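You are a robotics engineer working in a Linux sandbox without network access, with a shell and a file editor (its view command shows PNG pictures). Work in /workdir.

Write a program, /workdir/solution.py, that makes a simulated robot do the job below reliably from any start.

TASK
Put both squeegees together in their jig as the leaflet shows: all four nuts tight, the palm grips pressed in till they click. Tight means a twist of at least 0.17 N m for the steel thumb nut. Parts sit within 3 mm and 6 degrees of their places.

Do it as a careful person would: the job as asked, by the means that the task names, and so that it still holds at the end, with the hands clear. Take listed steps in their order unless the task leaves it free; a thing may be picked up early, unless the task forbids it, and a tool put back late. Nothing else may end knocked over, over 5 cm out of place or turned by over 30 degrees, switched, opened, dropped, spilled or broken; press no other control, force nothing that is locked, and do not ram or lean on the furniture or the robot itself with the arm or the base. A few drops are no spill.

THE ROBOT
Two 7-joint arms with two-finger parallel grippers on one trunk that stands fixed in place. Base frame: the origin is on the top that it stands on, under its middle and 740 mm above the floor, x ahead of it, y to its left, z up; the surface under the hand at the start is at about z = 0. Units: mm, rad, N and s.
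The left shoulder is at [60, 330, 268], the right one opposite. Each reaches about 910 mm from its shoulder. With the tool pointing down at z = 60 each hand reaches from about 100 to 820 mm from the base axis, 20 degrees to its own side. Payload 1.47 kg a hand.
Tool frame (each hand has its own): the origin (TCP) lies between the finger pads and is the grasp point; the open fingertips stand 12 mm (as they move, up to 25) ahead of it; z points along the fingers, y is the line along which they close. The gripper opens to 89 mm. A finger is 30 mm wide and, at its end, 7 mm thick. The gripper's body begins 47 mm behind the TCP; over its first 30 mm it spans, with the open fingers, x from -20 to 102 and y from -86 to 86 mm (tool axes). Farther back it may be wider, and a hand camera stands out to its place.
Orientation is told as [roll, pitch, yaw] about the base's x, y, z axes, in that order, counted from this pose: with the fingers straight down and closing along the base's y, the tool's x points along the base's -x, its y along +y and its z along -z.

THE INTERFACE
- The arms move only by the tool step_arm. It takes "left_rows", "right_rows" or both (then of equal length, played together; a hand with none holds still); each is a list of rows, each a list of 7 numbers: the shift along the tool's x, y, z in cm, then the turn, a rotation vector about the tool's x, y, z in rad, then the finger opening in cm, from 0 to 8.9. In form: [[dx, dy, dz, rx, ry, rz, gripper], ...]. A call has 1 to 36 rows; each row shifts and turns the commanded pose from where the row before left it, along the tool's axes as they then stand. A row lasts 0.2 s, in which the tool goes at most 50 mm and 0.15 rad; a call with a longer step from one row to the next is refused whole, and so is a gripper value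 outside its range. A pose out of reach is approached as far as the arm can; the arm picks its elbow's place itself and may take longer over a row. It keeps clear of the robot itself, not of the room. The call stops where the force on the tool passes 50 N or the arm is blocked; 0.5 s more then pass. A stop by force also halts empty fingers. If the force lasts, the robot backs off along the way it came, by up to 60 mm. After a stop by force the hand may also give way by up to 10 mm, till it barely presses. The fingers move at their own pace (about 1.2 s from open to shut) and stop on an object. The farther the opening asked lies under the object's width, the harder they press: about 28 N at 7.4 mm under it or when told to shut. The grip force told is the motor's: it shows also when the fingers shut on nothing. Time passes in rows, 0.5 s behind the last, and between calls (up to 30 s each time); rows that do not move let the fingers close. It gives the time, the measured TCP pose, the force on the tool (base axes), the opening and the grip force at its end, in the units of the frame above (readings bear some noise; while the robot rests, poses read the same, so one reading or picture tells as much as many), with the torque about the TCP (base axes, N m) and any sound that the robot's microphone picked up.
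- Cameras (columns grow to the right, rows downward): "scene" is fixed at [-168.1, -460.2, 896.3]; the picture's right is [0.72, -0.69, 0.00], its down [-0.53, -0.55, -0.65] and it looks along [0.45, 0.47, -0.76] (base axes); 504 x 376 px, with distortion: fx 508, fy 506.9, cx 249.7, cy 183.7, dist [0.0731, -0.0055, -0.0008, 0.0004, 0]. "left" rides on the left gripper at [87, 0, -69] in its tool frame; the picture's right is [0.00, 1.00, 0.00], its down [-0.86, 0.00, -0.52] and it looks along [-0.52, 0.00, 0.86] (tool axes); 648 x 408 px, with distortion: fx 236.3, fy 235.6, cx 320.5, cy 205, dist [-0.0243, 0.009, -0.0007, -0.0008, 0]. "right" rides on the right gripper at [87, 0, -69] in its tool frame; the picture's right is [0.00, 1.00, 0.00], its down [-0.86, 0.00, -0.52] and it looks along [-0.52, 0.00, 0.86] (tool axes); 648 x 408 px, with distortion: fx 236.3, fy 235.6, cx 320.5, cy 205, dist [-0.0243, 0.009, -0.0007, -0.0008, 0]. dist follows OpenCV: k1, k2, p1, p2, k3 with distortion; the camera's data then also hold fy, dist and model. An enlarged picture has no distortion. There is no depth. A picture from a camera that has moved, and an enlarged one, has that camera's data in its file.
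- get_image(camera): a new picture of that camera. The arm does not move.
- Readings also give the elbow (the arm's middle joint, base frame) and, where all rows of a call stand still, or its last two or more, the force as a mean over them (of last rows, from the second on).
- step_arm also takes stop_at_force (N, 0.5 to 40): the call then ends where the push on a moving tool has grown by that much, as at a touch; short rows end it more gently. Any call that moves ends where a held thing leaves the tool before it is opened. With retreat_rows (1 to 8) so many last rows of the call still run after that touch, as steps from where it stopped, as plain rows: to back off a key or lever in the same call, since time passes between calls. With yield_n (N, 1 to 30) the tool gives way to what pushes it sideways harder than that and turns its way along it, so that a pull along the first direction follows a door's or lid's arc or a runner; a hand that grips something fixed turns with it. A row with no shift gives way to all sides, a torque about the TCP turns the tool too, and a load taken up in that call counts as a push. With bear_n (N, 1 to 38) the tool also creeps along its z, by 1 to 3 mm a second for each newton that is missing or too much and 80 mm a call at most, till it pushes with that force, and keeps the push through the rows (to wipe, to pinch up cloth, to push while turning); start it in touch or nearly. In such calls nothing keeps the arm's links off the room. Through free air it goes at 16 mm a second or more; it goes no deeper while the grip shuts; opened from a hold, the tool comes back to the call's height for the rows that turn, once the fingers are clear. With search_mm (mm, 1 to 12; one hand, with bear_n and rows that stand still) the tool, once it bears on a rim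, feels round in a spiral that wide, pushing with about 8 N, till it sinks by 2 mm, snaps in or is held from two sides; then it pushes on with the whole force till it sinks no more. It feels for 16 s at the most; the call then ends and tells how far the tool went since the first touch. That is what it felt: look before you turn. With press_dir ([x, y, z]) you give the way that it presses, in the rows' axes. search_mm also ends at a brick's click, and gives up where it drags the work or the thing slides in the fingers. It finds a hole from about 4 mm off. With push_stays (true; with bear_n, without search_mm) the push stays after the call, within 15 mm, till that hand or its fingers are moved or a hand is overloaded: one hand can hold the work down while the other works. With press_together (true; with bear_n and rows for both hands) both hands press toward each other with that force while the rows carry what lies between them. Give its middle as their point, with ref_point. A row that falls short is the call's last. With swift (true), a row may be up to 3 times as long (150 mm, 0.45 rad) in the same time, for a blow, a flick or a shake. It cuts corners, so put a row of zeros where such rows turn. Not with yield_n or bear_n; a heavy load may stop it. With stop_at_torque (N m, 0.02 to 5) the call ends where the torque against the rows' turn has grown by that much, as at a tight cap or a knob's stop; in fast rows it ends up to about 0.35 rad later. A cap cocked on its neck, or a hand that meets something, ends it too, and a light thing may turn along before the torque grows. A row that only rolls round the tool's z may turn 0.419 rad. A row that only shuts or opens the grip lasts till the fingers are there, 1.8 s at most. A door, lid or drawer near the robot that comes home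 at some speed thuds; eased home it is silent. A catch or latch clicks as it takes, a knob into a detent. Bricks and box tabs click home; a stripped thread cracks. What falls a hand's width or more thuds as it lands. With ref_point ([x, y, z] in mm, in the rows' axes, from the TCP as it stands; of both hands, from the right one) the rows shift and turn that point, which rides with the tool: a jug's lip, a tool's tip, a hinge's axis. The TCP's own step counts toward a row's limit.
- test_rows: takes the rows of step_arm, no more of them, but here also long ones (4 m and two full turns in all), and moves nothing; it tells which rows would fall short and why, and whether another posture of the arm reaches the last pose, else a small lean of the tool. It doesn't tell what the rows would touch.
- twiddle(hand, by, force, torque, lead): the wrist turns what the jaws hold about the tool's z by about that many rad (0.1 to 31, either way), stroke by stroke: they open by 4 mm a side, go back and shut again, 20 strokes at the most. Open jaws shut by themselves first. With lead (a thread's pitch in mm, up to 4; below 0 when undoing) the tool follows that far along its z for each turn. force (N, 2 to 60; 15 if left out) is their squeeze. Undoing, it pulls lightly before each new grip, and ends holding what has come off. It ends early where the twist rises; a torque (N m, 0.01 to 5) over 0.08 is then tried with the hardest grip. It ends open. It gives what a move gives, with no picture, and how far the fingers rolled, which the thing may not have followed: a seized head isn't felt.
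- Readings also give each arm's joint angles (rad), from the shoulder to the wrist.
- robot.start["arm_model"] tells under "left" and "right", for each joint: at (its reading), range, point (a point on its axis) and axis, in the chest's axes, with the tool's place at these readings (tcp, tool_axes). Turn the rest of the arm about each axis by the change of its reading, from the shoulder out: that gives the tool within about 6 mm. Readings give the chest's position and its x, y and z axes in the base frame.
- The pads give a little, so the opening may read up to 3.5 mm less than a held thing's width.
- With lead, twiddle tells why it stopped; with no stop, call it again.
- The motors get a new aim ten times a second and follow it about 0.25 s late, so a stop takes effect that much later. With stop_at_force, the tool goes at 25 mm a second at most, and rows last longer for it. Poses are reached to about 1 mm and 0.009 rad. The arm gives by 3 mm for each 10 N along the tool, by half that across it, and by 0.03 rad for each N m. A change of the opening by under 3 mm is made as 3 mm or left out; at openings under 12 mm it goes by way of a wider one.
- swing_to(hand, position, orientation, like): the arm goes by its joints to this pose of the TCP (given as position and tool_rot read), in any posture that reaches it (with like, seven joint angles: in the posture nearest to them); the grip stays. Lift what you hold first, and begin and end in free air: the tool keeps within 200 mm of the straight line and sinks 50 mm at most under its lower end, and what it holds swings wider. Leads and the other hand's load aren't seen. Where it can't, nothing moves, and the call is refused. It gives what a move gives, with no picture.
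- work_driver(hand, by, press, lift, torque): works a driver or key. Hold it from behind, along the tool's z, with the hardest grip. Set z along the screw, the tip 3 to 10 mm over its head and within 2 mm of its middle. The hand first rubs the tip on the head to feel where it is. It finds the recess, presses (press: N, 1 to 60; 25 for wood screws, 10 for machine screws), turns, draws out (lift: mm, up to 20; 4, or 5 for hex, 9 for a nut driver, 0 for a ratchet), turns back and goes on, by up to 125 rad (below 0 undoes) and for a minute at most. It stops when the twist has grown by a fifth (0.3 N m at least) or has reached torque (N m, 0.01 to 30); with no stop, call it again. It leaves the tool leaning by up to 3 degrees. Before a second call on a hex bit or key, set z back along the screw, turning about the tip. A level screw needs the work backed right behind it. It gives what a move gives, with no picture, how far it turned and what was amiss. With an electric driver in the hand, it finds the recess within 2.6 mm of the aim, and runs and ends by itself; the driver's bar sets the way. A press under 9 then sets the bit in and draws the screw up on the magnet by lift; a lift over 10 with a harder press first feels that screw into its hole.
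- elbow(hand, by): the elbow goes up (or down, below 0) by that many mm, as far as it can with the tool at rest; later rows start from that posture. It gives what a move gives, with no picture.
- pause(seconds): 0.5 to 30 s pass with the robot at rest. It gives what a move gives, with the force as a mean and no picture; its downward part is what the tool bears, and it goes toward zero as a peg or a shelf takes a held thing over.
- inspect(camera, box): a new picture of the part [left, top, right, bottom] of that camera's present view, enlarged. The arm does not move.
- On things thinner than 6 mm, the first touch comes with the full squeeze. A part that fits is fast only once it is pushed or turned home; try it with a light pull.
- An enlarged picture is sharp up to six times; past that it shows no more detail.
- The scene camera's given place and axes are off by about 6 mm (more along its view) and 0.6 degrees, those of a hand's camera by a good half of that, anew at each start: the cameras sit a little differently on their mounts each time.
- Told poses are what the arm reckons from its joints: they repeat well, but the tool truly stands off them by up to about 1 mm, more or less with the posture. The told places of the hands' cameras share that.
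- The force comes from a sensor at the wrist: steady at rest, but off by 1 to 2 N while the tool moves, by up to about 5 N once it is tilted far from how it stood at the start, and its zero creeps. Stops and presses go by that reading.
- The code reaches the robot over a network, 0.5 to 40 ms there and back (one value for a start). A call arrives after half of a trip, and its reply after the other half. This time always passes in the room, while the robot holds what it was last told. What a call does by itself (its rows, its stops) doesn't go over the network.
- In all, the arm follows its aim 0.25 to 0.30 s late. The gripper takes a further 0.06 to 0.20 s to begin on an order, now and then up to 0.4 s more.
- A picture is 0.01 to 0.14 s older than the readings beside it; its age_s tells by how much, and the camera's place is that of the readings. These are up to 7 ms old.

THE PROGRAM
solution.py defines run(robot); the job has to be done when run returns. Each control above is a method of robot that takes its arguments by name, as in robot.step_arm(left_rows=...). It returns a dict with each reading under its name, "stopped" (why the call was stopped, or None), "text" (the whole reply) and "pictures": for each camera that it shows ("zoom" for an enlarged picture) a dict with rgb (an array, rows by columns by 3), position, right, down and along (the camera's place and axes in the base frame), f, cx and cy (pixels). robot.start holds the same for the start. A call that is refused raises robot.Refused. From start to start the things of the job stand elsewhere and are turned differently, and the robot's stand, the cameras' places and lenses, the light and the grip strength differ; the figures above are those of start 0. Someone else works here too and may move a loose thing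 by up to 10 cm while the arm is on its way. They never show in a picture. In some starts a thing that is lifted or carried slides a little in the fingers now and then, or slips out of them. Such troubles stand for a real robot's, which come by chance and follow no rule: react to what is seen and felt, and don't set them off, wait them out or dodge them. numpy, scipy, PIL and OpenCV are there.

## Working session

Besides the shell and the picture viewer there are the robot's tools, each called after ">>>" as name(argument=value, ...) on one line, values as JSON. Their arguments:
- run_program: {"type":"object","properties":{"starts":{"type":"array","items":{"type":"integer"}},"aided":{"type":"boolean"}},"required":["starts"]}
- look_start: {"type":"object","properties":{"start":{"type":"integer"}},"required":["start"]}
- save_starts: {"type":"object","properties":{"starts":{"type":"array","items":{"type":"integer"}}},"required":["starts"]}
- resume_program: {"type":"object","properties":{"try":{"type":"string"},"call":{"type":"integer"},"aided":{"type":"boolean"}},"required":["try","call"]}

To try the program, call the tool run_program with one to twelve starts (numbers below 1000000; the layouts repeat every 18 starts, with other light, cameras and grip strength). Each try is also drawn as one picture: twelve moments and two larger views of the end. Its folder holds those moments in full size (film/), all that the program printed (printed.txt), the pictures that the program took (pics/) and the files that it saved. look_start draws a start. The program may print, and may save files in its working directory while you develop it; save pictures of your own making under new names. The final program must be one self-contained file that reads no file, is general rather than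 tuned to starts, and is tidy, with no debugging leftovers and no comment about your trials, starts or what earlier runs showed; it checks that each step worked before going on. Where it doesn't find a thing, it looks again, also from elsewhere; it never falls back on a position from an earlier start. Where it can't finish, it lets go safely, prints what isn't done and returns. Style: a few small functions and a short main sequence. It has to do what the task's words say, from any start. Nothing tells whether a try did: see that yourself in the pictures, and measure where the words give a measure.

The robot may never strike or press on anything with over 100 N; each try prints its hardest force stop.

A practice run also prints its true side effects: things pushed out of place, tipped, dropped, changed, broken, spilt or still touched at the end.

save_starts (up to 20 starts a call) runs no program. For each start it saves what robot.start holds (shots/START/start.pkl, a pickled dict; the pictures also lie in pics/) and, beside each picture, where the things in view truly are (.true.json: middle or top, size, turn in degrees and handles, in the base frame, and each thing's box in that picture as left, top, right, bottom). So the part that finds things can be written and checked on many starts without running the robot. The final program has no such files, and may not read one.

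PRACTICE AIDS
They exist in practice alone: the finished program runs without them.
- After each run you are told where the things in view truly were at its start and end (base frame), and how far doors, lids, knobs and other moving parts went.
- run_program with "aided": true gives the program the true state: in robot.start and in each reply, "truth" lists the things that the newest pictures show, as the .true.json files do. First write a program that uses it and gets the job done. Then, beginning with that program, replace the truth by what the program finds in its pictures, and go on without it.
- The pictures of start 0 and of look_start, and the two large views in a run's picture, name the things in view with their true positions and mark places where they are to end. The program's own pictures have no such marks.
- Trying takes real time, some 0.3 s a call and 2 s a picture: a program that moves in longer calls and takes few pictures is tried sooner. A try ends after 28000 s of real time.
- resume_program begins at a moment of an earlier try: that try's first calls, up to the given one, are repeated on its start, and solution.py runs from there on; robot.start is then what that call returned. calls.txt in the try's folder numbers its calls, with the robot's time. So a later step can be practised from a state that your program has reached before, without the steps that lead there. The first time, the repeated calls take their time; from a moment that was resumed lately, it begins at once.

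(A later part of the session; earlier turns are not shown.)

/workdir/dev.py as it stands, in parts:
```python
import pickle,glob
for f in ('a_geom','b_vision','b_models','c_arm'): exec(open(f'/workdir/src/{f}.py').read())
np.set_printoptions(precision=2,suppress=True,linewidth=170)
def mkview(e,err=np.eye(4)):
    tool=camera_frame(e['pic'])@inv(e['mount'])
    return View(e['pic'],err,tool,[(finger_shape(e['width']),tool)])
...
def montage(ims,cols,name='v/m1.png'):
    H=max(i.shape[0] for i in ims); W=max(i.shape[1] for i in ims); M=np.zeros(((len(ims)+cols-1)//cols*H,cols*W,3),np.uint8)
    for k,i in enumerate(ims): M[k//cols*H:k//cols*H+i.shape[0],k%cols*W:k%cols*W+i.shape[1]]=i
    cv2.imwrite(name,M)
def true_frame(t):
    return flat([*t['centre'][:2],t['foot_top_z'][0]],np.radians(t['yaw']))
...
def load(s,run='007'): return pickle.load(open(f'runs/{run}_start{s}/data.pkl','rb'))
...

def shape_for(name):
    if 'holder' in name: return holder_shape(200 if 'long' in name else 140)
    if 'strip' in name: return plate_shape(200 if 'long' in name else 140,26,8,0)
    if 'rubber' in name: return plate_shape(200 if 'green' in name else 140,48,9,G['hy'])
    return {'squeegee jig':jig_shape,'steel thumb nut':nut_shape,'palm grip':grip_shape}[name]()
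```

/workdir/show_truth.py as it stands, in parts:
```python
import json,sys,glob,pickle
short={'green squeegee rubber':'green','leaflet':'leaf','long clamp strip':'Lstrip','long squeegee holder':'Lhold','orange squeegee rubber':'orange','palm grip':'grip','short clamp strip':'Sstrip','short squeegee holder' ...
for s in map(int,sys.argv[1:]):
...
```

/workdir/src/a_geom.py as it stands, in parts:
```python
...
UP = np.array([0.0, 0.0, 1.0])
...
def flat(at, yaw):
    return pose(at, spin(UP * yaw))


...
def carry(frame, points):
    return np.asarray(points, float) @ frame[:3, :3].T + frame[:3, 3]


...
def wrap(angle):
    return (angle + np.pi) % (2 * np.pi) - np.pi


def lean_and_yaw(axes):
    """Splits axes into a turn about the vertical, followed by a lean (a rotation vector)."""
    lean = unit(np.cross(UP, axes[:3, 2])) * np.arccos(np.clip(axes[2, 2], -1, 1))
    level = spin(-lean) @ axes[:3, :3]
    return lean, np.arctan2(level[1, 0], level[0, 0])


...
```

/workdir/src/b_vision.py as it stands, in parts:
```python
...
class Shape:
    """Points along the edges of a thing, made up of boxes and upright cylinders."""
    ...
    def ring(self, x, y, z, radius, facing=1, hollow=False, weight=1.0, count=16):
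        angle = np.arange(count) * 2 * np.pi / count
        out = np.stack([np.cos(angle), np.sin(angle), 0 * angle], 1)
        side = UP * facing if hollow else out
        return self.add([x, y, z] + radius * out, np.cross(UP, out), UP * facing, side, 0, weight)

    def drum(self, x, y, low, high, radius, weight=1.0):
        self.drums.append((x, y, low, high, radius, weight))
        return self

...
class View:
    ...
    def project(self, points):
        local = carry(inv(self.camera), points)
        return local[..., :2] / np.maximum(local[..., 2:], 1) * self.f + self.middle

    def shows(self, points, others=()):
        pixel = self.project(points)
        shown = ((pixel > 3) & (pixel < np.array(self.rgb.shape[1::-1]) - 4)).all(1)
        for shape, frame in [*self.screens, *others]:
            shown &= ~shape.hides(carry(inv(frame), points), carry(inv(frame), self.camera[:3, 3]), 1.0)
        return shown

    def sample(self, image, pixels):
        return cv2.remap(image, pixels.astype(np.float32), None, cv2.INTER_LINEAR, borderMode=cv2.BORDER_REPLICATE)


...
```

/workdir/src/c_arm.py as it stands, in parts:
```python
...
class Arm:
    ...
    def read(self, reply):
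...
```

View /workdir/v/m1.png

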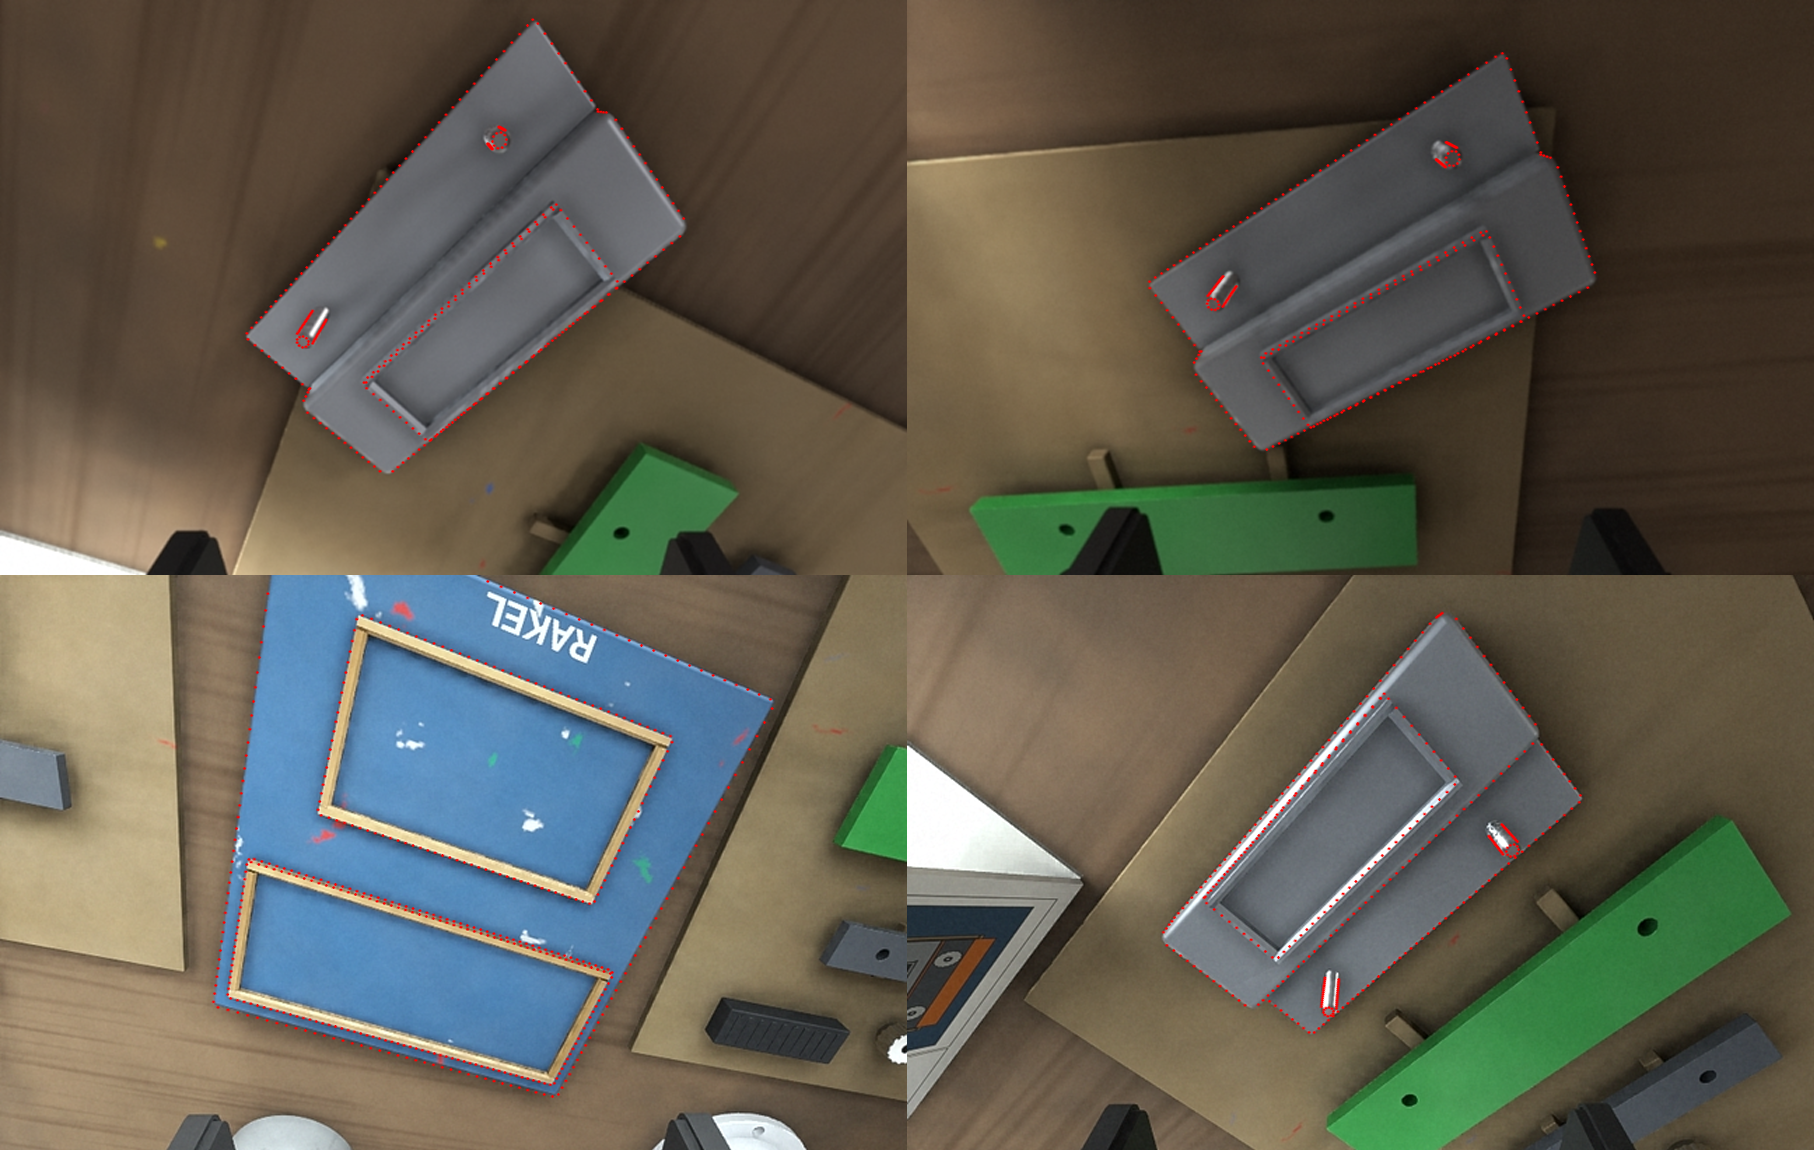

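```bash
cd /workdir
cat > col.py <<'E'
from dev import *
rows={}
ims=[]
for s in (2,8,12,13,15,17):
    D=load(s)
    for e in D['data']:
        if e['tag']!='survey' and not e['tag'].startswith('close'): continue
        v=mkview(e); L=np.log(cv2.GaussianBlur(v.rgb.astype(np.float32),(0,0),1.5)+8)
        F=np.dstack([L[...,2]-L[...,0],L[...,1]-(L[...,0]+L[...,2])/2,L.mean(2)])
        med=np.median(F.reshape(-1,3),0)
        for t in D['truth']:
            T=true_frame(t); n=t['name']; h=t['size'][2]
            pts={'squeegee jig':[[0,5,18],[100,-60,18]],'steel thumb nut':[[7,0,18],[-7,0,18]],'squeegees parts board':[[130,0,8],[-130,0,8],[0,45,8]],'leaflet':[[0,-110,0],[-240,-500,0],[100,-500,0]]}.get(n,[[0,0,h],[25,0,h]])
            if 'holder' in n: pts=[[0,-23,6],[0,18,22],[58,18,22]]
            if t['tilt']>20: continue
            P=carry(T,pts); P=P[v.shows(P)&(np.linalg.norm(P[:,:2]-v.camera[:2,3],axis=1)<260)]
            if n=='leaflet': n='table'
            for u in v.project(P): f=F[int(u[1]),int(u[0])]; rows.setdefault(n.replace('long ','').replace('short ',''),[]).append(np.r_[f,f-med])
        if e['tag']=='survey' and s in(8,12,15): ims.append(cv2.resize(np.hstack([v.rgb[:,:,::-1],cv2.applyColorMap(np.clip((F[...,0]+0.9)*170,0,255).astype(np.uint8),cv2.COLORMAP_JET)]),None,fx=0.5,fy=0.5,interpolation=cv2.INTER_AREA))
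for n,r in rows.items():
    r=np.array(r); print(n[:24].ljust(24),len(r),*[np.percentile(r[:,k],[1,50,99]) for k in (0,1,3,5)])
montage([ims[k] for k in (0,2,3,5,6,7,9,10,11,12,14,15,16,18,19,21,22,23)],3)
E
python3 col.py
```

```text
clamp strip              137 [-0.03  0.07  0.24] [-0.04 -0.01  0.02] [0.44 0.51 0.59] [-0.3  -0.01  0.23]
orange squeegee rubber   66 [-1.78 -1.35 -0.75] [0.12 0.22 0.38] [-1.36 -0.92 -0.34] [-0.14  0.11  0.35]
palm grip                142 [-0.08  0.03  0.21] [-0.04 -0.01  0.02] [0.29 0.45 0.48] [-1.02 -0.58 -0.3 ]
squeegees parts board    189 [-0.6  -0.44 -0.25] [0.03 0.06 0.11] [-0.21 -0.01  0.08] [-0.31  0.14  0.48]
squeegee jig             66 [0.47 0.58 0.71] [0.01 0.05 0.08] [0.65 1.   1.06] [-0.14  0.09  0.53]
table                    45 [-0.55 -0.45 -0.25] [-0.    0.03  0.04] [-0.32 -0.02  0.01] [-0.45  0.03  0.25]
steel thumb nut          199 [-0.46 -0.05  0.16] [-0.03 -0.    0.02] [0.03 0.4  0.46] [-0.63  0.16  0.77]
green squeegee rubber    79 [-0.01  0.08  0.22] [0.54 0.75 0.81] [0.47 0.56 0.66] [-0.41 -0.    0.29]
squeegee holder          98 [-0.11  0.04  0.18] [-0.03 -0.01  0.02] [0.39 0.47 0.56] [-0.04  0.32  0.68]
```

View /workdir/v/m1.png

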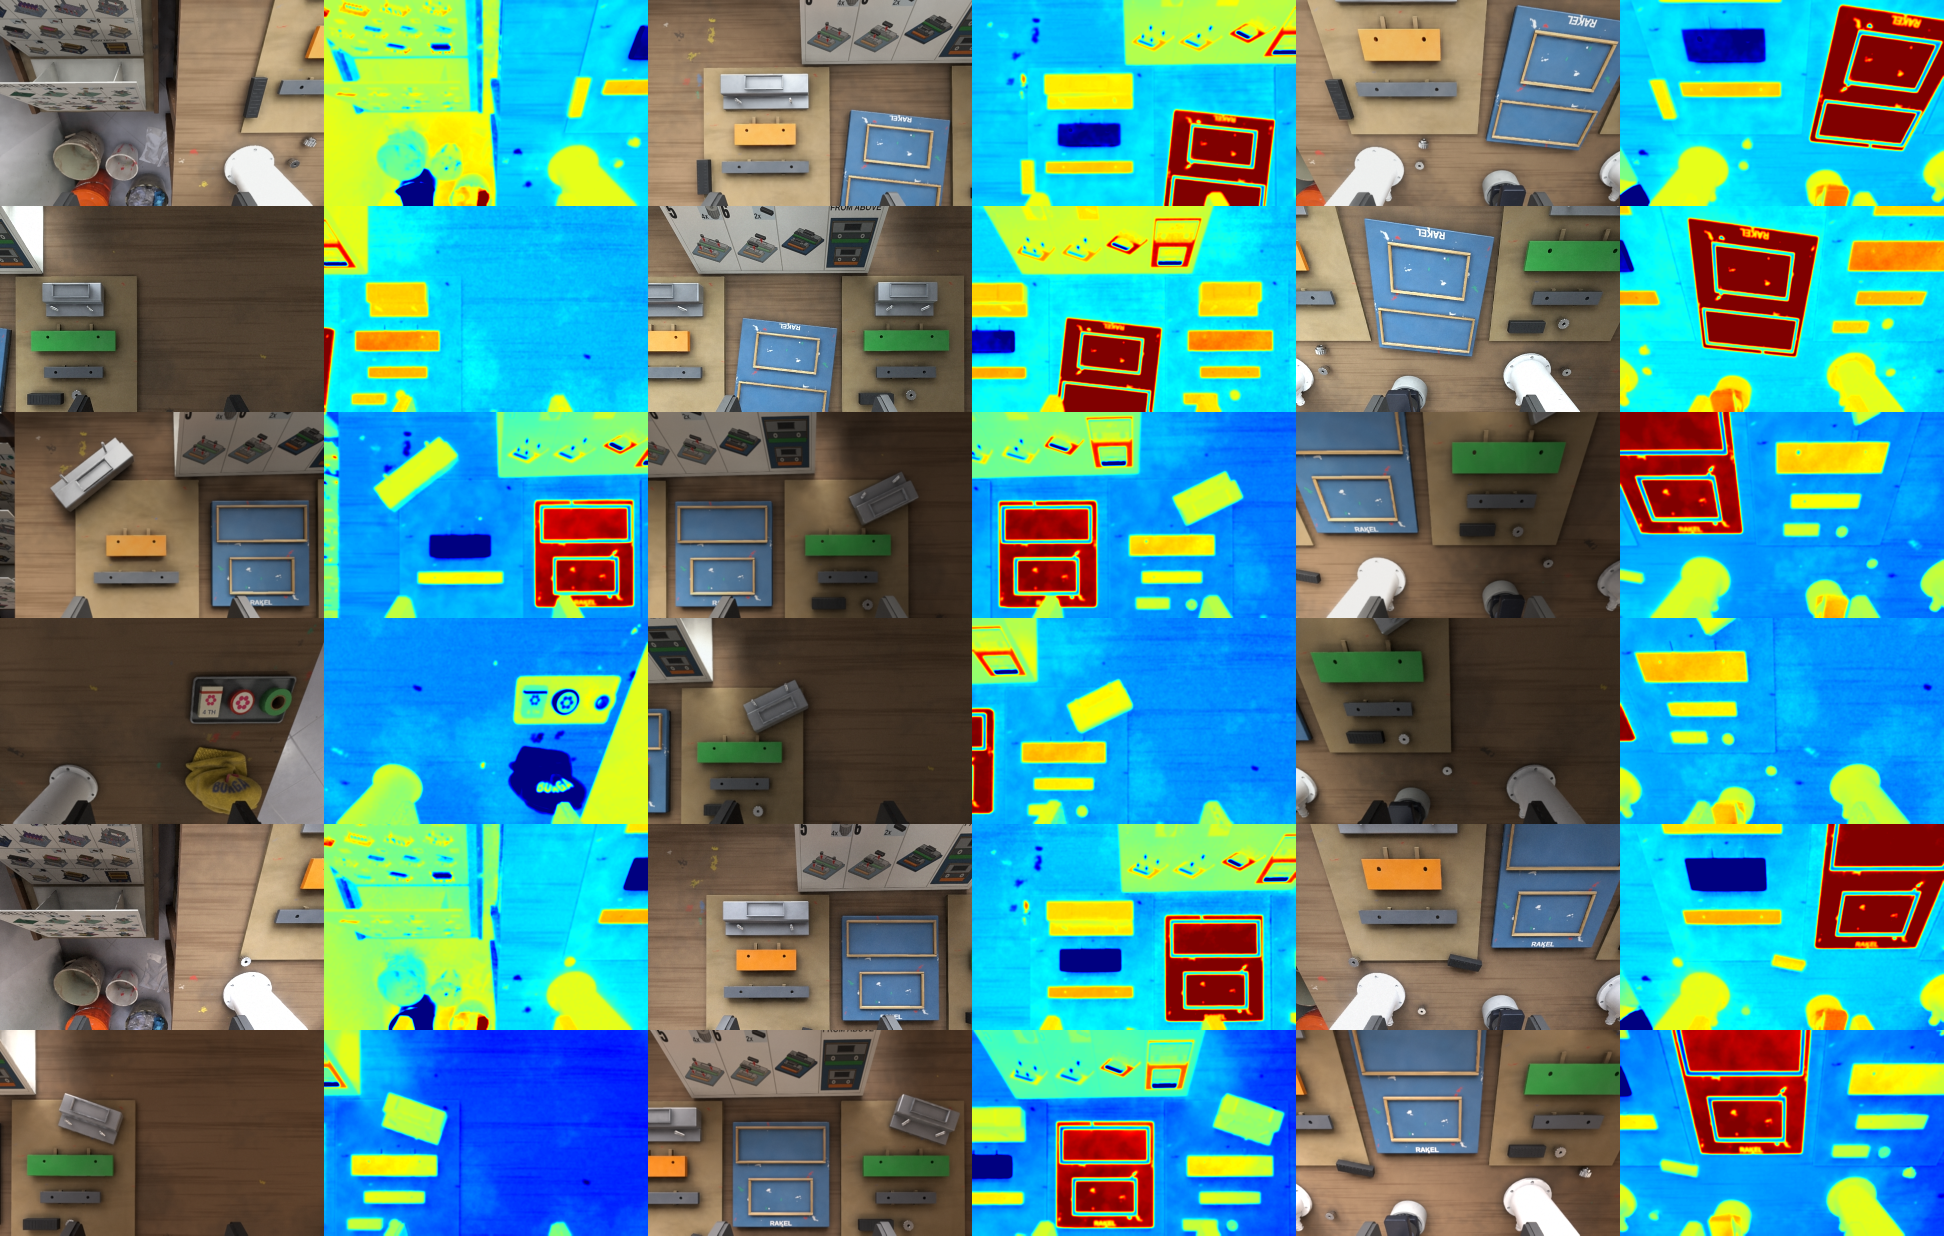

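```bash
cd /workdir; cat > src/b_models.py <<'E'


# ---------------------------------------------------------------- the things of the job
# Each thing's frame lies in the middle of its underside, x along it, y towards its back.

LENGTHS = {"short": 140, "long": 200}
POCKET_Y = {"short": -53.2, "long": 68.8}
JIG_TOP, LIP, BLOCK, STUD_TIP = 18.0, 6.0, 22.0, 34.0
STUD_Y, SOCKET_Y = -23.5, 18.5
NUT_HEIGHT = 18.0


def stud_xs(length):
    return -0.3 * length, 0.3 * length


def holder_shape(length):
    shape = Shape().box((-length / 2, -7.5, 0), (length / 2, 37.5, BLOCK), rounding=2.1)
    shape.box((-length / 2, -37.5, 0), (length / 2, -5, LIP), rounding=0.1)
    shape.box((-43.4, SOCKET_Y - 16.4, BLOCK), (43.4, SOCKET_Y + 16.4, BLOCK + 4), weight=0.6, foot=0.7)
    for x in stud_xs(length):
        shape.drum(x, STUD_Y, LIP, STUD_TIP - 1.5, 2.9, weight=0.6)
        shape.ring(x, STUD_Y, STUD_TIP, 2.0, hollow=True, weight=0.6, count=10)
    return shape


def plate_shape(length, width, height, hole_y):
    shape = Shape().box((-length / 2, -width / 2, 0), (length / 2, width / 2, height))
    for x in stud_xs(length):
        shape.ring(x, hole_y, height, 3.3, hollow=True, weight=2)
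    return shape


def jig_shape():
    shape = Shape().box((-115, -125, 0), (115, 125, JIG_TOP), rounding=0.8, pitch=6, foot=0.2)
    for size, y in POCKET_Y.items():
        x = LENGTHS[size] / 2 + 6
        shape.box((-x, y - 43.5, JIG_TOP), (x, y + 43.5, JIG_TOP + 5), pitch=4, foot=1)
    return shape


def nut_shape():
    shape = Shape().drum(0, 0, 6, NUT_HEIGHT, 11.5).drum(0, 0, 0, 6, 8)
    for z, radius, facing, count in ((NUT_HEIGHT, 11.3, 1, 48), (6, 11.3, -1, 48), (0, 8, -1, 32)):
        shape.ring(0, 0, z, radius, facing, count=count, weight=1 if facing > 0 else 0.6)
    shape.ring(0, 0, NUT_HEIGHT, 3.3, hollow=True, weight=2, count=24)
    return shape.ring(0, 0, 0, 3.3, facing=-1, hollow=True, weight=2, count=24)


class Kind:
    """A kind of thing. hold is where the fingertips take it: y, height, and its width there."""

    def __init__(self, name, shape, size, colour, hold=None, reversible=False):
        self.name, self.shape, self.size, self.colour = name, shape, np.array(size, float), colour
        self.hold, self.reversible = hold, reversible

    def middle(self, frame):
        return carry(frame, UP * self.size[2] / 2)

    def corners(self, frame, margin=0.0):
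        low = self.size * [-0.5, -0.5, 0] - margin
        return carry(frame, list(itertools.product(*zip(low, low + self.size + 2 * margin))))


JIG = Kind("jig", jig_shape(), (230, 250, 23), "blue")
NUT = Kind("thumb nut", nut_shape(), (24, 24, NUT_HEIGHT), "grey", (0, 6.5, 23))
PALM_GRIP = Kind("palm grip", Shape().box((-40, -13, 0), (40, 13, 16), rounding=1.2, pitch=2),
                 (80, 26, 16), "grey", (0, 6.5, 26), reversible=True)
HOLDERS = {size: Kind(f"{size} holder", holder_shape(length), (length, 75, STUD_TIP), "grey", (15, 8.5, 45))
           for size, length in LENGTHS.items()}
RUBBERS = {size: Kind(f"{colour} rubber", plate_shape(LENGTHS[size], 48, 9, 9), (LENGTHS[size], 48, 9), colour,
                      (0, 2.0, 48))
           for size, colour in (("short", "orange"), ("long", "green"))}
STRIPS = {size: Kind(f"{size} clamp strip", plate_shape(length, 26, 8, 0), (length, 26, 8), "grey", (0, 2.0, 26),
                     reversible=True)
          for size, length in LENGTHS.items()}
KINDS = [JIG, *HOLDERS.values(), *RUBBERS.values(), *STRIPS.values(), PALM_GRIP, NUT]
E
cat > src/b_search.py <<'E'


# ---------------------------------------------------------------- finding things by colour and outline

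CELL = 2.0


def colour_maps(view):
    """How far each pixel is of each colour, told against the warm tone of the wood."""
    red, green, blue = np.log(cv2.GaussianBlur(view.rgb.astype(np.float32), (0, 0), 1.0) + 8).transpose(2, 0, 1)
    cool, leafy = blue - red, green - (red + blue) / 2
    woody = cool[(cool > -0.9) & (cool < 0) & (np.abs(leafy - 0.04) < 0.07)]
    cool = cool - (np.percentile(woody, 20) + 0.03 if woody.size > 0.05 * cool.size else -0.45)
    above = lambda value, limit, soft=0.16: np.clip((value - limit) / soft + 0.5, 0, 1).astype(np.float32)
    return {"grey": above(cool, 0.2) * above(-cool, -0.75) * above(-leafy, -0.25),
            "blue": above(cool, 0.72),
            "green": above(leafy, 0.33) * above(cool, 0.0),
            "orange": above(-cool, 0.28) * above(leafy, 0.04, 0.05)}


def plan_view(view, middle, radius, height):
    """The colour maps as seen from above, on a square grid at this height; NaN where nothing shows."""
    ticks = np.arange(-radius, radius + 1, CELL)
    points = np.stack([*np.meshgrid(middle[0] + ticks, middle[1] + ticks), np.full((len(ticks),) * 2, height)], -1)
    coarse = points[::4, ::4]
    shown = view.shows(coarse.reshape(-1, 3)).reshape(coarse.shape[:2])
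    shown = np.kron(shown, np.ones((4, 4), bool))[:len(ticks), :len(ticks)]
    pixels = view.project(points)
    return {name: np.where(shown, view.sample(image, pixels), np.nan) for name, image in colour_maps(view).items()}


def outline_match(image, length, width):
    """For each cell: how well a filled rectangle that lies along the rows there stands out."""
    def mean(dx, dy, size_x, size_y):
        blurred = cv2.blur(image, (int(size_x / CELL) | 1, int(size_y / CELL) | 1))
        return np.roll(blurred, (-round(dy / CELL), -round(dx / CELL)), (0, 1))
    ends = [mean(s * (length / 2 - 5), 0, 6, width - 6) for s in (-1, 1)]
    inside = (mean(0, 0, length - 4, width - 4) + np.minimum(*ends)) / 2
    around = [mean(s * (length / 2 + 8), 0, 8, width) for s in (-1, 1)]
    around += [mean(0, s * (width / 2 + 8), length, 8) for s in (-1, 1)]
    return inside - 0.6 * np.mean(around, 0) - 0.4 * np.max(around, 0)


def search(view, kinds, middle, radius, height=20.0):
    """Likely places of these kinds of things around middle, as (score, kind, pose)."""
    maps = plan_view(view, middle, radius, height)
    found = []
    for kind in kinds:
        image = np.nan_to_num(maps[kind.colour], nan=0.35).astype(np.float32)
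        length, width = (20, 20) if kind is NUT else kind.size[:2]
        centre, size = (len(image) - 1) / 2, image.shape
        best, yaws = np.zeros(size, np.float32), np.zeros(size)
        for degrees in np.arange(0, 180, 1500 / length if kind is NUT else 900 / length):
            turn = cv2.getRotationMatrix2D((centre, centre), degrees, 1)
            match = outline_match(cv2.warpAffine(image, turn, size), length, width)
            match = cv2.warpAffine(match, turn, size, flags=cv2.WARP_INVERSE_MAP | cv2.INTER_LINEAR)
            yaws[match > best] = np.radians(degrees)
            best = np.maximum(best, match)
        while best.max() > 0.35:
            row, column = np.unravel_index(best.argmax(), size)
            at = [middle[0] + (column - centre) * CELL, middle[1] + (row - centre) * CELL, height - kind.size[2]]
            found.append((float(best.max()), kind, flat(at, yaws[row, column])))
            cv2.circle(best, (int(column), int(row)), int(max(width, length / 2) / CELL), 0, -1)
    return found
E
python3 - <<'E'
s=open('dev.py').read()
s=s.replace("('a_geom','b_vision','b_models','c_arm')","('a_geom','b_vision','b_models','b_search','c_arm')").replace("G['hy']","9")
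s=s[:s.index("\ndef shape_for")]+'''
def kind_for(name):
    size='long' if 'long' in name or 'green' in name else 'short'
    for key,K in (('holder',HOLDERS),('strip',STRIPS),('rubber',RUBBERS)):
        if key in name: return K[size]
    return {'squeegee jig':JIG,'steel thumb nut':NUT,'palm grip':PALM_GRIP}.get(name)
'''
open('dev.py','w').write(s)
E
cat > ts.py <<'E'
from dev import *
import time
for s in (2,8,12,13,15,17):
    D=load(s); found=[]; t0=time.time()
    for e in D['data']:
        if e['tag']!='survey': continue
        v=mkview(e); c=v.camera; ray=c[:3,:3]@[*((np.array([324,200])-v.middle)/v.f),1]; mid=c[:3,3]-ray*c[2,3]/ray[2]
        found+=search(v,KINDS,mid,400)
    print('start',s,round(time.time()-t0,1),'s'); used=set(); out=[]
    for t in D['truth']:
        k=kind_for(t['name'])
        if k is None: continue
        m=[(i,f) for i,f in enumerate(found) if f[1] is k and np.hypot(*(f[2][:2,3]-t['centre'][:2]))<22]
        used|={i for i,f in m}; m=max((f for i,f in m),key=lambda f:f[0],default=None)
        out.append(f"{k.name[:9]} "+('MISSED' if m is None else f"{m[0]:.2f}/{np.hypot(*(m[2][:2,3]-t['centre'][:2])):.0f}mm"+('' if k is NUT else f"/{abs(np.degrees(wrap(2*(lean_and_yaw(m[2][:3,:3])[1]-np.radians(t['yaw'])))/2)):.0f}d")))
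    print('  ','; '.join(out))
    print('   false:','; '.join(f"{f[1].name[:9]} {f[0]:.2f} {f[2][:2,3].round().astype(int)}" for f in sorted((f for i,f in enumerate(found) if i not in used),key=lambda f:-f[0])[:10]))
E
python3 ts.py
```

```text
start 2 7.4 s
   jig 0.81/2mm/0d; long hold 0.79/13mm/0d; green rub 1.00/3mm/0d; long clam 0.99/5mm/0d; short hol 0.93/5mm/4d; orange ru 0.89/5mm/0d; short cla 1.00/3mm/0d; palm grip 0.95/5mm/3d; thumb nut 1.00/1mm; thumb nut 0.99/2mm; palm grip 1.00/5mm/0d; thumb nut 0.98/3mm; thumb nut 0.97/5mm
   false: short cla 0.84 [ 252 -367]; short cla 0.79 [ 252 -366]; thumb nut 0.73 [310 269]; thumb nut 0.67 [ -45 -862]; short cla 0.65 [ 251 -366]; short cla 0.65 [ 252 -368]; thumb nut 0.64 [424 533]; short cla 0.64 [ 558 -268]; thumb nut 0.64 [ -51 -167]; thumb nut 0.62 [646 517]
start 8 6.9 s
   jig 0.70/2mm/1d; long hold 0.85/6mm/0d; green rub 1.00/1mm/0d; long clam 0.99/6mm/0d; short hol 0.88/1mm/0d; orange ru 0.99/7mm/0d; short cla 1.00/7mm/0d; palm grip 0.95/6mm/2d; thumb nut 1.00/3mm; thumb nut 0.99/12mm; palm grip 0.98/5mm/0d; thumb nut 0.95/6mm; thumb nut 0.99/7mm
   false: short hol 0.76 [445 255]; palm grip 0.75 [262 160]; palm grip 0.75 [ 76 260]; palm grip 0.72 [  76 -274]; palm grip 0.72 [270 282]; thumb nut 0.71 [473 397]; thumb nut 0.70 [473 385]; short cla 0.63 [ 204 -314]; short hol 0.63 [436 182]; palm grip 0.62 [114 214]
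start 12 7.0 s
   jig 0.67/7mm/0d; long hold 0.87/4mm/0d; green rub 1.00/8mm/0d; long clam 0.99/4mm/0d; short hol 0.99/7mm/0d; orange ru 1.00/2mm/0d; short cla 0.99/6mm/0d; thumb nut 0.99/9mm; thumb nut 0.98/11mm; palm grip 0.81/14mm/2d; thumb nut 1.00/5mm; thumb nut 0.99/8mm; palm grip 0.99/6mm/0d
   false: thumb nut 0.73 [207 102]; long clam 0.72 [ 312 -734]; long clam 0.71 [ 312 -736]; thumb nut 0.65 [399 -13]; thumb nut 0.65 [ 246 -826]; thumb nut 0.65 [ 244 -824]; short hol 0.64 [625 166]; thumb nut 0.64 [401  -7]; thumb nut 0.63 [ 314 -824]; palm grip 0.62 [  75 -267]
start 13 7.2 s
   jig 0.77/4mm/0d; long hold 0.88/1mm/0d; green rub 0.88/5mm/0d; long clam 1.00/3mm/0d; short hol 0.87/3mm/3d; orange ru 0.97/3mm/0d; short cla 0.95/5mm/0d; thumb nut 0.99/4mm; thumb nut 1.00/1mm; palm grip 0.94/3mm/3d; thumb nut 0.99/10mm; thumb nut 0.97/5mm; palm grip 1.00/3mm/0d
   false: thumb nut 0.78 [ 314 -248]; thumb nut 0.77 [221 193]; thumb nut 0.72 [517 449]; thumb nut 0.71 [ 248 -204]; palm grip 0.65 [  74 -262]; thumb nut 0.65 [ -46 -162]; thumb nut 0.63 [-33 158]; thumb nut 0.59 [ 192 -338]; thumb nut 0.58 [215 190]; thumb nut 0.58 [191 100]
start 15 7.4 s
   jig 0.79/2mm/0d; long hold 0.92/3mm/0d; green rub 1.00/4mm/0d; long clam 1.00/2mm/0d; short hol 0.78/2mm/0d; orange ru 1.00/4mm/0d; short cla 1.00/5mm/0d; thumb nut 0.99/7mm; thumb nut 0.91/2mm; palm grip 0.89/1mm/4d; palm grip 0.98/3mm/0d; thumb nut 0.98/3mm; thumb nut 0.98/1mm
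   false: short cla 0.80 [262 257]; short hol 0.79 [436 257]; thumb nut 0.72 [464 377]; thumb nut 0.71 [464 397]; thumb nut 0.69 [650 551]; palm grip 0.65 [263 160]; thumb nut 0.65 [ 545 -214]; thumb nut 0.62 [ 83 256]; palm grip 0.61 [  67 -264]; thumb nut 0.60 [201 -76]
start 17 6.9 s
   jig 0.62/0mm/0d; long hold 0.75/4mm/1d; green rub 0.93/5mm/0d; long clam 1.00/1mm/0d; short hol 0.69/7mm/0d; orange ru 0.97/2mm/0d; short cla 0.98/7mm/0d; thumb nut 1.00/2mm; thumb nut 0.99/1mm; palm grip 0.94/6mm/0d; thumb nut 0.99/9mm; palm grip 1.00/2mm/0d; thumb nut 0.98/7mm
   false: thumb nut 0.72 [651 591]; thumb nut 0.71 [ 250 -209]; thumb nut 0.70 [517 425]; thumb nut 0.70 [ 253 -219]; thumb nut 0.69 [517 445]; palm grip 0.64 [  74 -273]; long clam 0.64 [160 209]; thumb nut 0.61 [ -49 -870]; thumb nut 0.60 [ 302 -143]; thumb nut 0.58 [ 80 257]
```

```bash
cd /workdir && ls -la && cat src/a_geom.py src/c_arm.py
```

```text
total 92
drwxr-xr-x  8 agent agent  4096 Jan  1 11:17 .
drwxr-xr-x 22 root  root   4096 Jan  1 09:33 ..
-rw-r--r--  1 agent agent  2038 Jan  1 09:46 base.py
-rw-r--r--  1 agent agent  1530 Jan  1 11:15 col.py
-rw-r--r--  1 agent agent  3833 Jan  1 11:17 dev.py
-rw-r--r--  1 agent agent  2062 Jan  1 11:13 geo2.py
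-rw-r--r--  1 agent agent  4522 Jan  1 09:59 geo_fit.py
-rw-r--r--  1 agent agent  1856 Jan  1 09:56 kin.py
-rw-r--r--  1 agent agent   444 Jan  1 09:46 mont.py
drwxr-xr-x  2 agent agent  4096 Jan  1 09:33 pics
drwxr-xr-x 14 agent agent  4096 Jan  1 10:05 runs
drwxr-xr-x 20 agent agent  4096 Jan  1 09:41 shots
-rw-r--r--  1 agent agent   956 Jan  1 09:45 show_truth.py
-rw-r--r--  1 agent agent 10078 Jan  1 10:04 solution.py
drwxr-xr-x  2 agent agent  4096 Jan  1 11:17 src
drwxr-xr-x  3 agent agent  4096 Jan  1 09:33 start0
-rw-r--r--  1 agent agent  3105 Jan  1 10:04 t_collect.py
-rw-r--r--  1 agent agent  1126 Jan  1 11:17 ts.py
drwxr-xr-x  2 agent agent  4096 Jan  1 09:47 v
import itertools

import cv2
import numpy as np
from scipy.spatial.transform import Rotation

UP = np.array([0.0, 0.0, 1.0])
FINGERS_DOWN = np.diag([-1.0, 1.0, -1.0])


# ---------------------------------------------------------------- poses (4 x 4, mm)

def spin(vector):
    return Rotation.from_rotvec(vector).as_matrix()


def turn_of(matrix):
    return Rotation.from_matrix(matrix[:3, :3]).as_rotvec()


def pose(at=(0, 0, 0), axes=None):
    frame = np.eye(4)
    frame[:3, 3] = at
    if axes is not None:
        frame[:3, :3] = axes
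    return frame


def flat(at, yaw):
    return pose(at, spin(UP * yaw))


def inv(frame):
    return np.linalg.inv(frame)


def carry(frame, points):
    return np.asarray(points, float) @ frame[:3, :3].T + frame[:3, 3]


def shifted(frame, by):
    return pose(by) @ frame


def at_height(frame, z):
    return shifted(frame, UP * (z - frame[2, 3]))


def unit(vectors):
    return vectors / np.maximum(np.linalg.norm(vectors, axis=-1, keepdims=True), 1e-9)


def wrap(angle):
    return (angle + np.pi) % (2 * np.pi) - np.pi


def lean_and_yaw(axes):
    """Splits axes into a turn about the vertical, followed by a lean (a rotation vector)."""
    lean = unit(np.cross(UP, axes[:3, 2])) * np.arccos(np.clip(axes[2, 2], -1, 1))
    level = spin(-lean) @ axes[:3, :3]
    return lean, np.arctan2(level[1, 0], level[0, 0])


def tool_pose(at, yaw, pitch=0.0):
    """Fingers down, camera looking towards yaw; a pitch above 0 raises the camera's side."""
    return pose(at, spin(UP * yaw) @ spin([0, pitch, 0]) @ FINGERS_DOWN)


# ---------------------------------------------------------------- arms

class Trouble(Exception):
    """A step did not work out."""


def tip_reach(opening):
    """How far the fingertips stand ahead of the TCP."""
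    return np.sqrt(55.0 ** 2 - (opening / 2 - 9) ** 2) - 29.8


class Arm:
    def __init__(self, robot, side):
        self.robot, self.side = robot, side
        self.sign = 1 if side == "left" else -1
        self.shoulder = np.array(robot.start["arm_model"][side]["point"][0][:2])
        self.read(robot.start)
        self.aim = self.tool
        self.opening = 89.0
        self.lens = robot.start["pictures"][side]
        self.told_mount = inv(self.tool) @ camera_frame(self.lens)
        self.mount_error = np.eye(4)

    def read(self, reply):
        get = lambda name: reply[f"{self.side}_{name}"]
        self.tool = pose(get("position"), Rotation.from_euler("xyz", get("tool_rot")).as_matrix() @ FINGERS_DOWN)
        self.width = get("width")
        self.force = np.array(get("contact_force"))
        self.torque = np.array(get("wrist_torque"))
        self.joints = get("joint angles")
        return reply

    def rows(self, poses, step, turn):
        """The rows that lead from the present aim through the poses."""
        rows, here = [], self.aim
        for goal in poses:
            way, swing = goal[:3, 3] - here[:3, 3], turn_of(inv(here) @ goal)
            count = max(1, int(np.ceil(max(np.linalg.norm(way) / step, np.linalg.norm(swing) / turn))))
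            for k in range(count):
                axes = here[:3, :3] @ spin(swing * k / count)
                rows.append([*map(float, way @ axes / count / 10), *map(float, swing / count), self.opening / 10])
            here = goal
        return rows

    def play(self, rows, **options):
        """Plays rows and keeps track of the commanded pose. Returns the last reply."""
        for first in range(0, len(rows), 36):
            part = rows[first:first + 36]
            reply = self.read(self.robot.step_arm(**{f"{self.side}_rows": part}, **options))
            for row in part:
                self.aim = self.aim @ pose(np.multiply(row[:3], 10), spin(row[3:6]))
            off = inv(self.aim) @ self.tool
            if reply["stopped"] or "bear_n" in options or np.linalg.norm(off[:3, 3]) > 4:
                self.aim = self.tool
            if reply["stopped"]:
                break
        return reply

    def still(self, count=1):
        return [[0.0] * 6 + [self.opening / 10]] * count

    def move(self, *poses, step=45.0, settle=0, **options):
        return self.play(self.rows(poses, step, 0.14) + self.still(settle), **options)

    def grip(self, opening):
        self.opening = float(np.clip(opening, 0, 89))
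        return self.play(self.still())

    def bearing(self, frame):
        """The direction from the shoulder to the wrist."""
        x, y = carry(frame, [0, 0, -150])[:2] - self.shoulder
        return np.arctan2(y, x)

    def wrist_turn(self, frame):
        """About the angle of the last joint at this pose: 0 with the camera on the far side."""
        return wrap(lean_and_yaw(frame[:3, :3] @ FINGERS_DOWN)[1] - self.bearing(frame) - np.pi)

    def present_turn(self):
        joint = self.sign * self.joints[6]
        return joint + wrap(self.wrist_turn(self.aim) - joint)

    def route(self, start, goal, start_turn, goal_turn):
        """Poses from start to goal that skirt the arm's own base and keep the wrist in its range."""
        ends = [lean_and_yaw(frame[:3, :3] @ FINGERS_DOWN)[0] for frame in (start, goal)]
        yaws = [self.bearing(start) + np.pi + start_turn, self.bearing(goal) + np.pi + goal_turn]
        radii = [np.linalg.norm(frame[:2, 3] - self.shoulder) for frame in (start, goal)]
        count = int(max(np.linalg.norm(goal[:3, 3] - start[:3, 3]) / 130, abs(yaws[1] - yaws[0]) / 0.8)) + 1
        poses = []
        for share in np.arange(1, count) / count:
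            mix = lambda a, b: a + (b - a) * share
            at = mix(start[:3, 3], goal[:3, 3])
            out = at[:2] - self.shoulder
            at[:2] = self.shoulder + unit(out) * max(np.linalg.norm(out), min(260, mix(*radii) + 60))
            poses.append(pose(at, spin(mix(*ends)) @ spin(UP * mix(*yaws)) @ FINGERS_DOWN))
        return poses + [goal]

    def reaches(self, poses):
        rows = self.rows(poses, 1000, 1.5)
        try:
            return "fall short" not in self.robot.test_rows(**{f"{self.side}_rows": rows})["text"]
        except self.robot.Refused:
            return False

    def way_to(self, goal, then=()):
        """A way to goal from which the poses in 'then' are in reach as well, or None."""
        turn = self.wrist_turn(goal)
        for goal_turn in [turn] + [turn - np.sign(turn) * 2 * np.pi] * int(abs(turn) > 2.4):
            way = self.route(self.aim, goal, self.present_turn(), goal_turn)
            if self.reaches(way + list(then)):
                return way
        return None

    def picture(self, box):
        """An enlarged picture of this part of the hand camera's view."""
        reply = self.robot.inspect(camera=self.side, box=[int(round(v)) for v in box])
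        return reply["pictures"]["zoom"]
```

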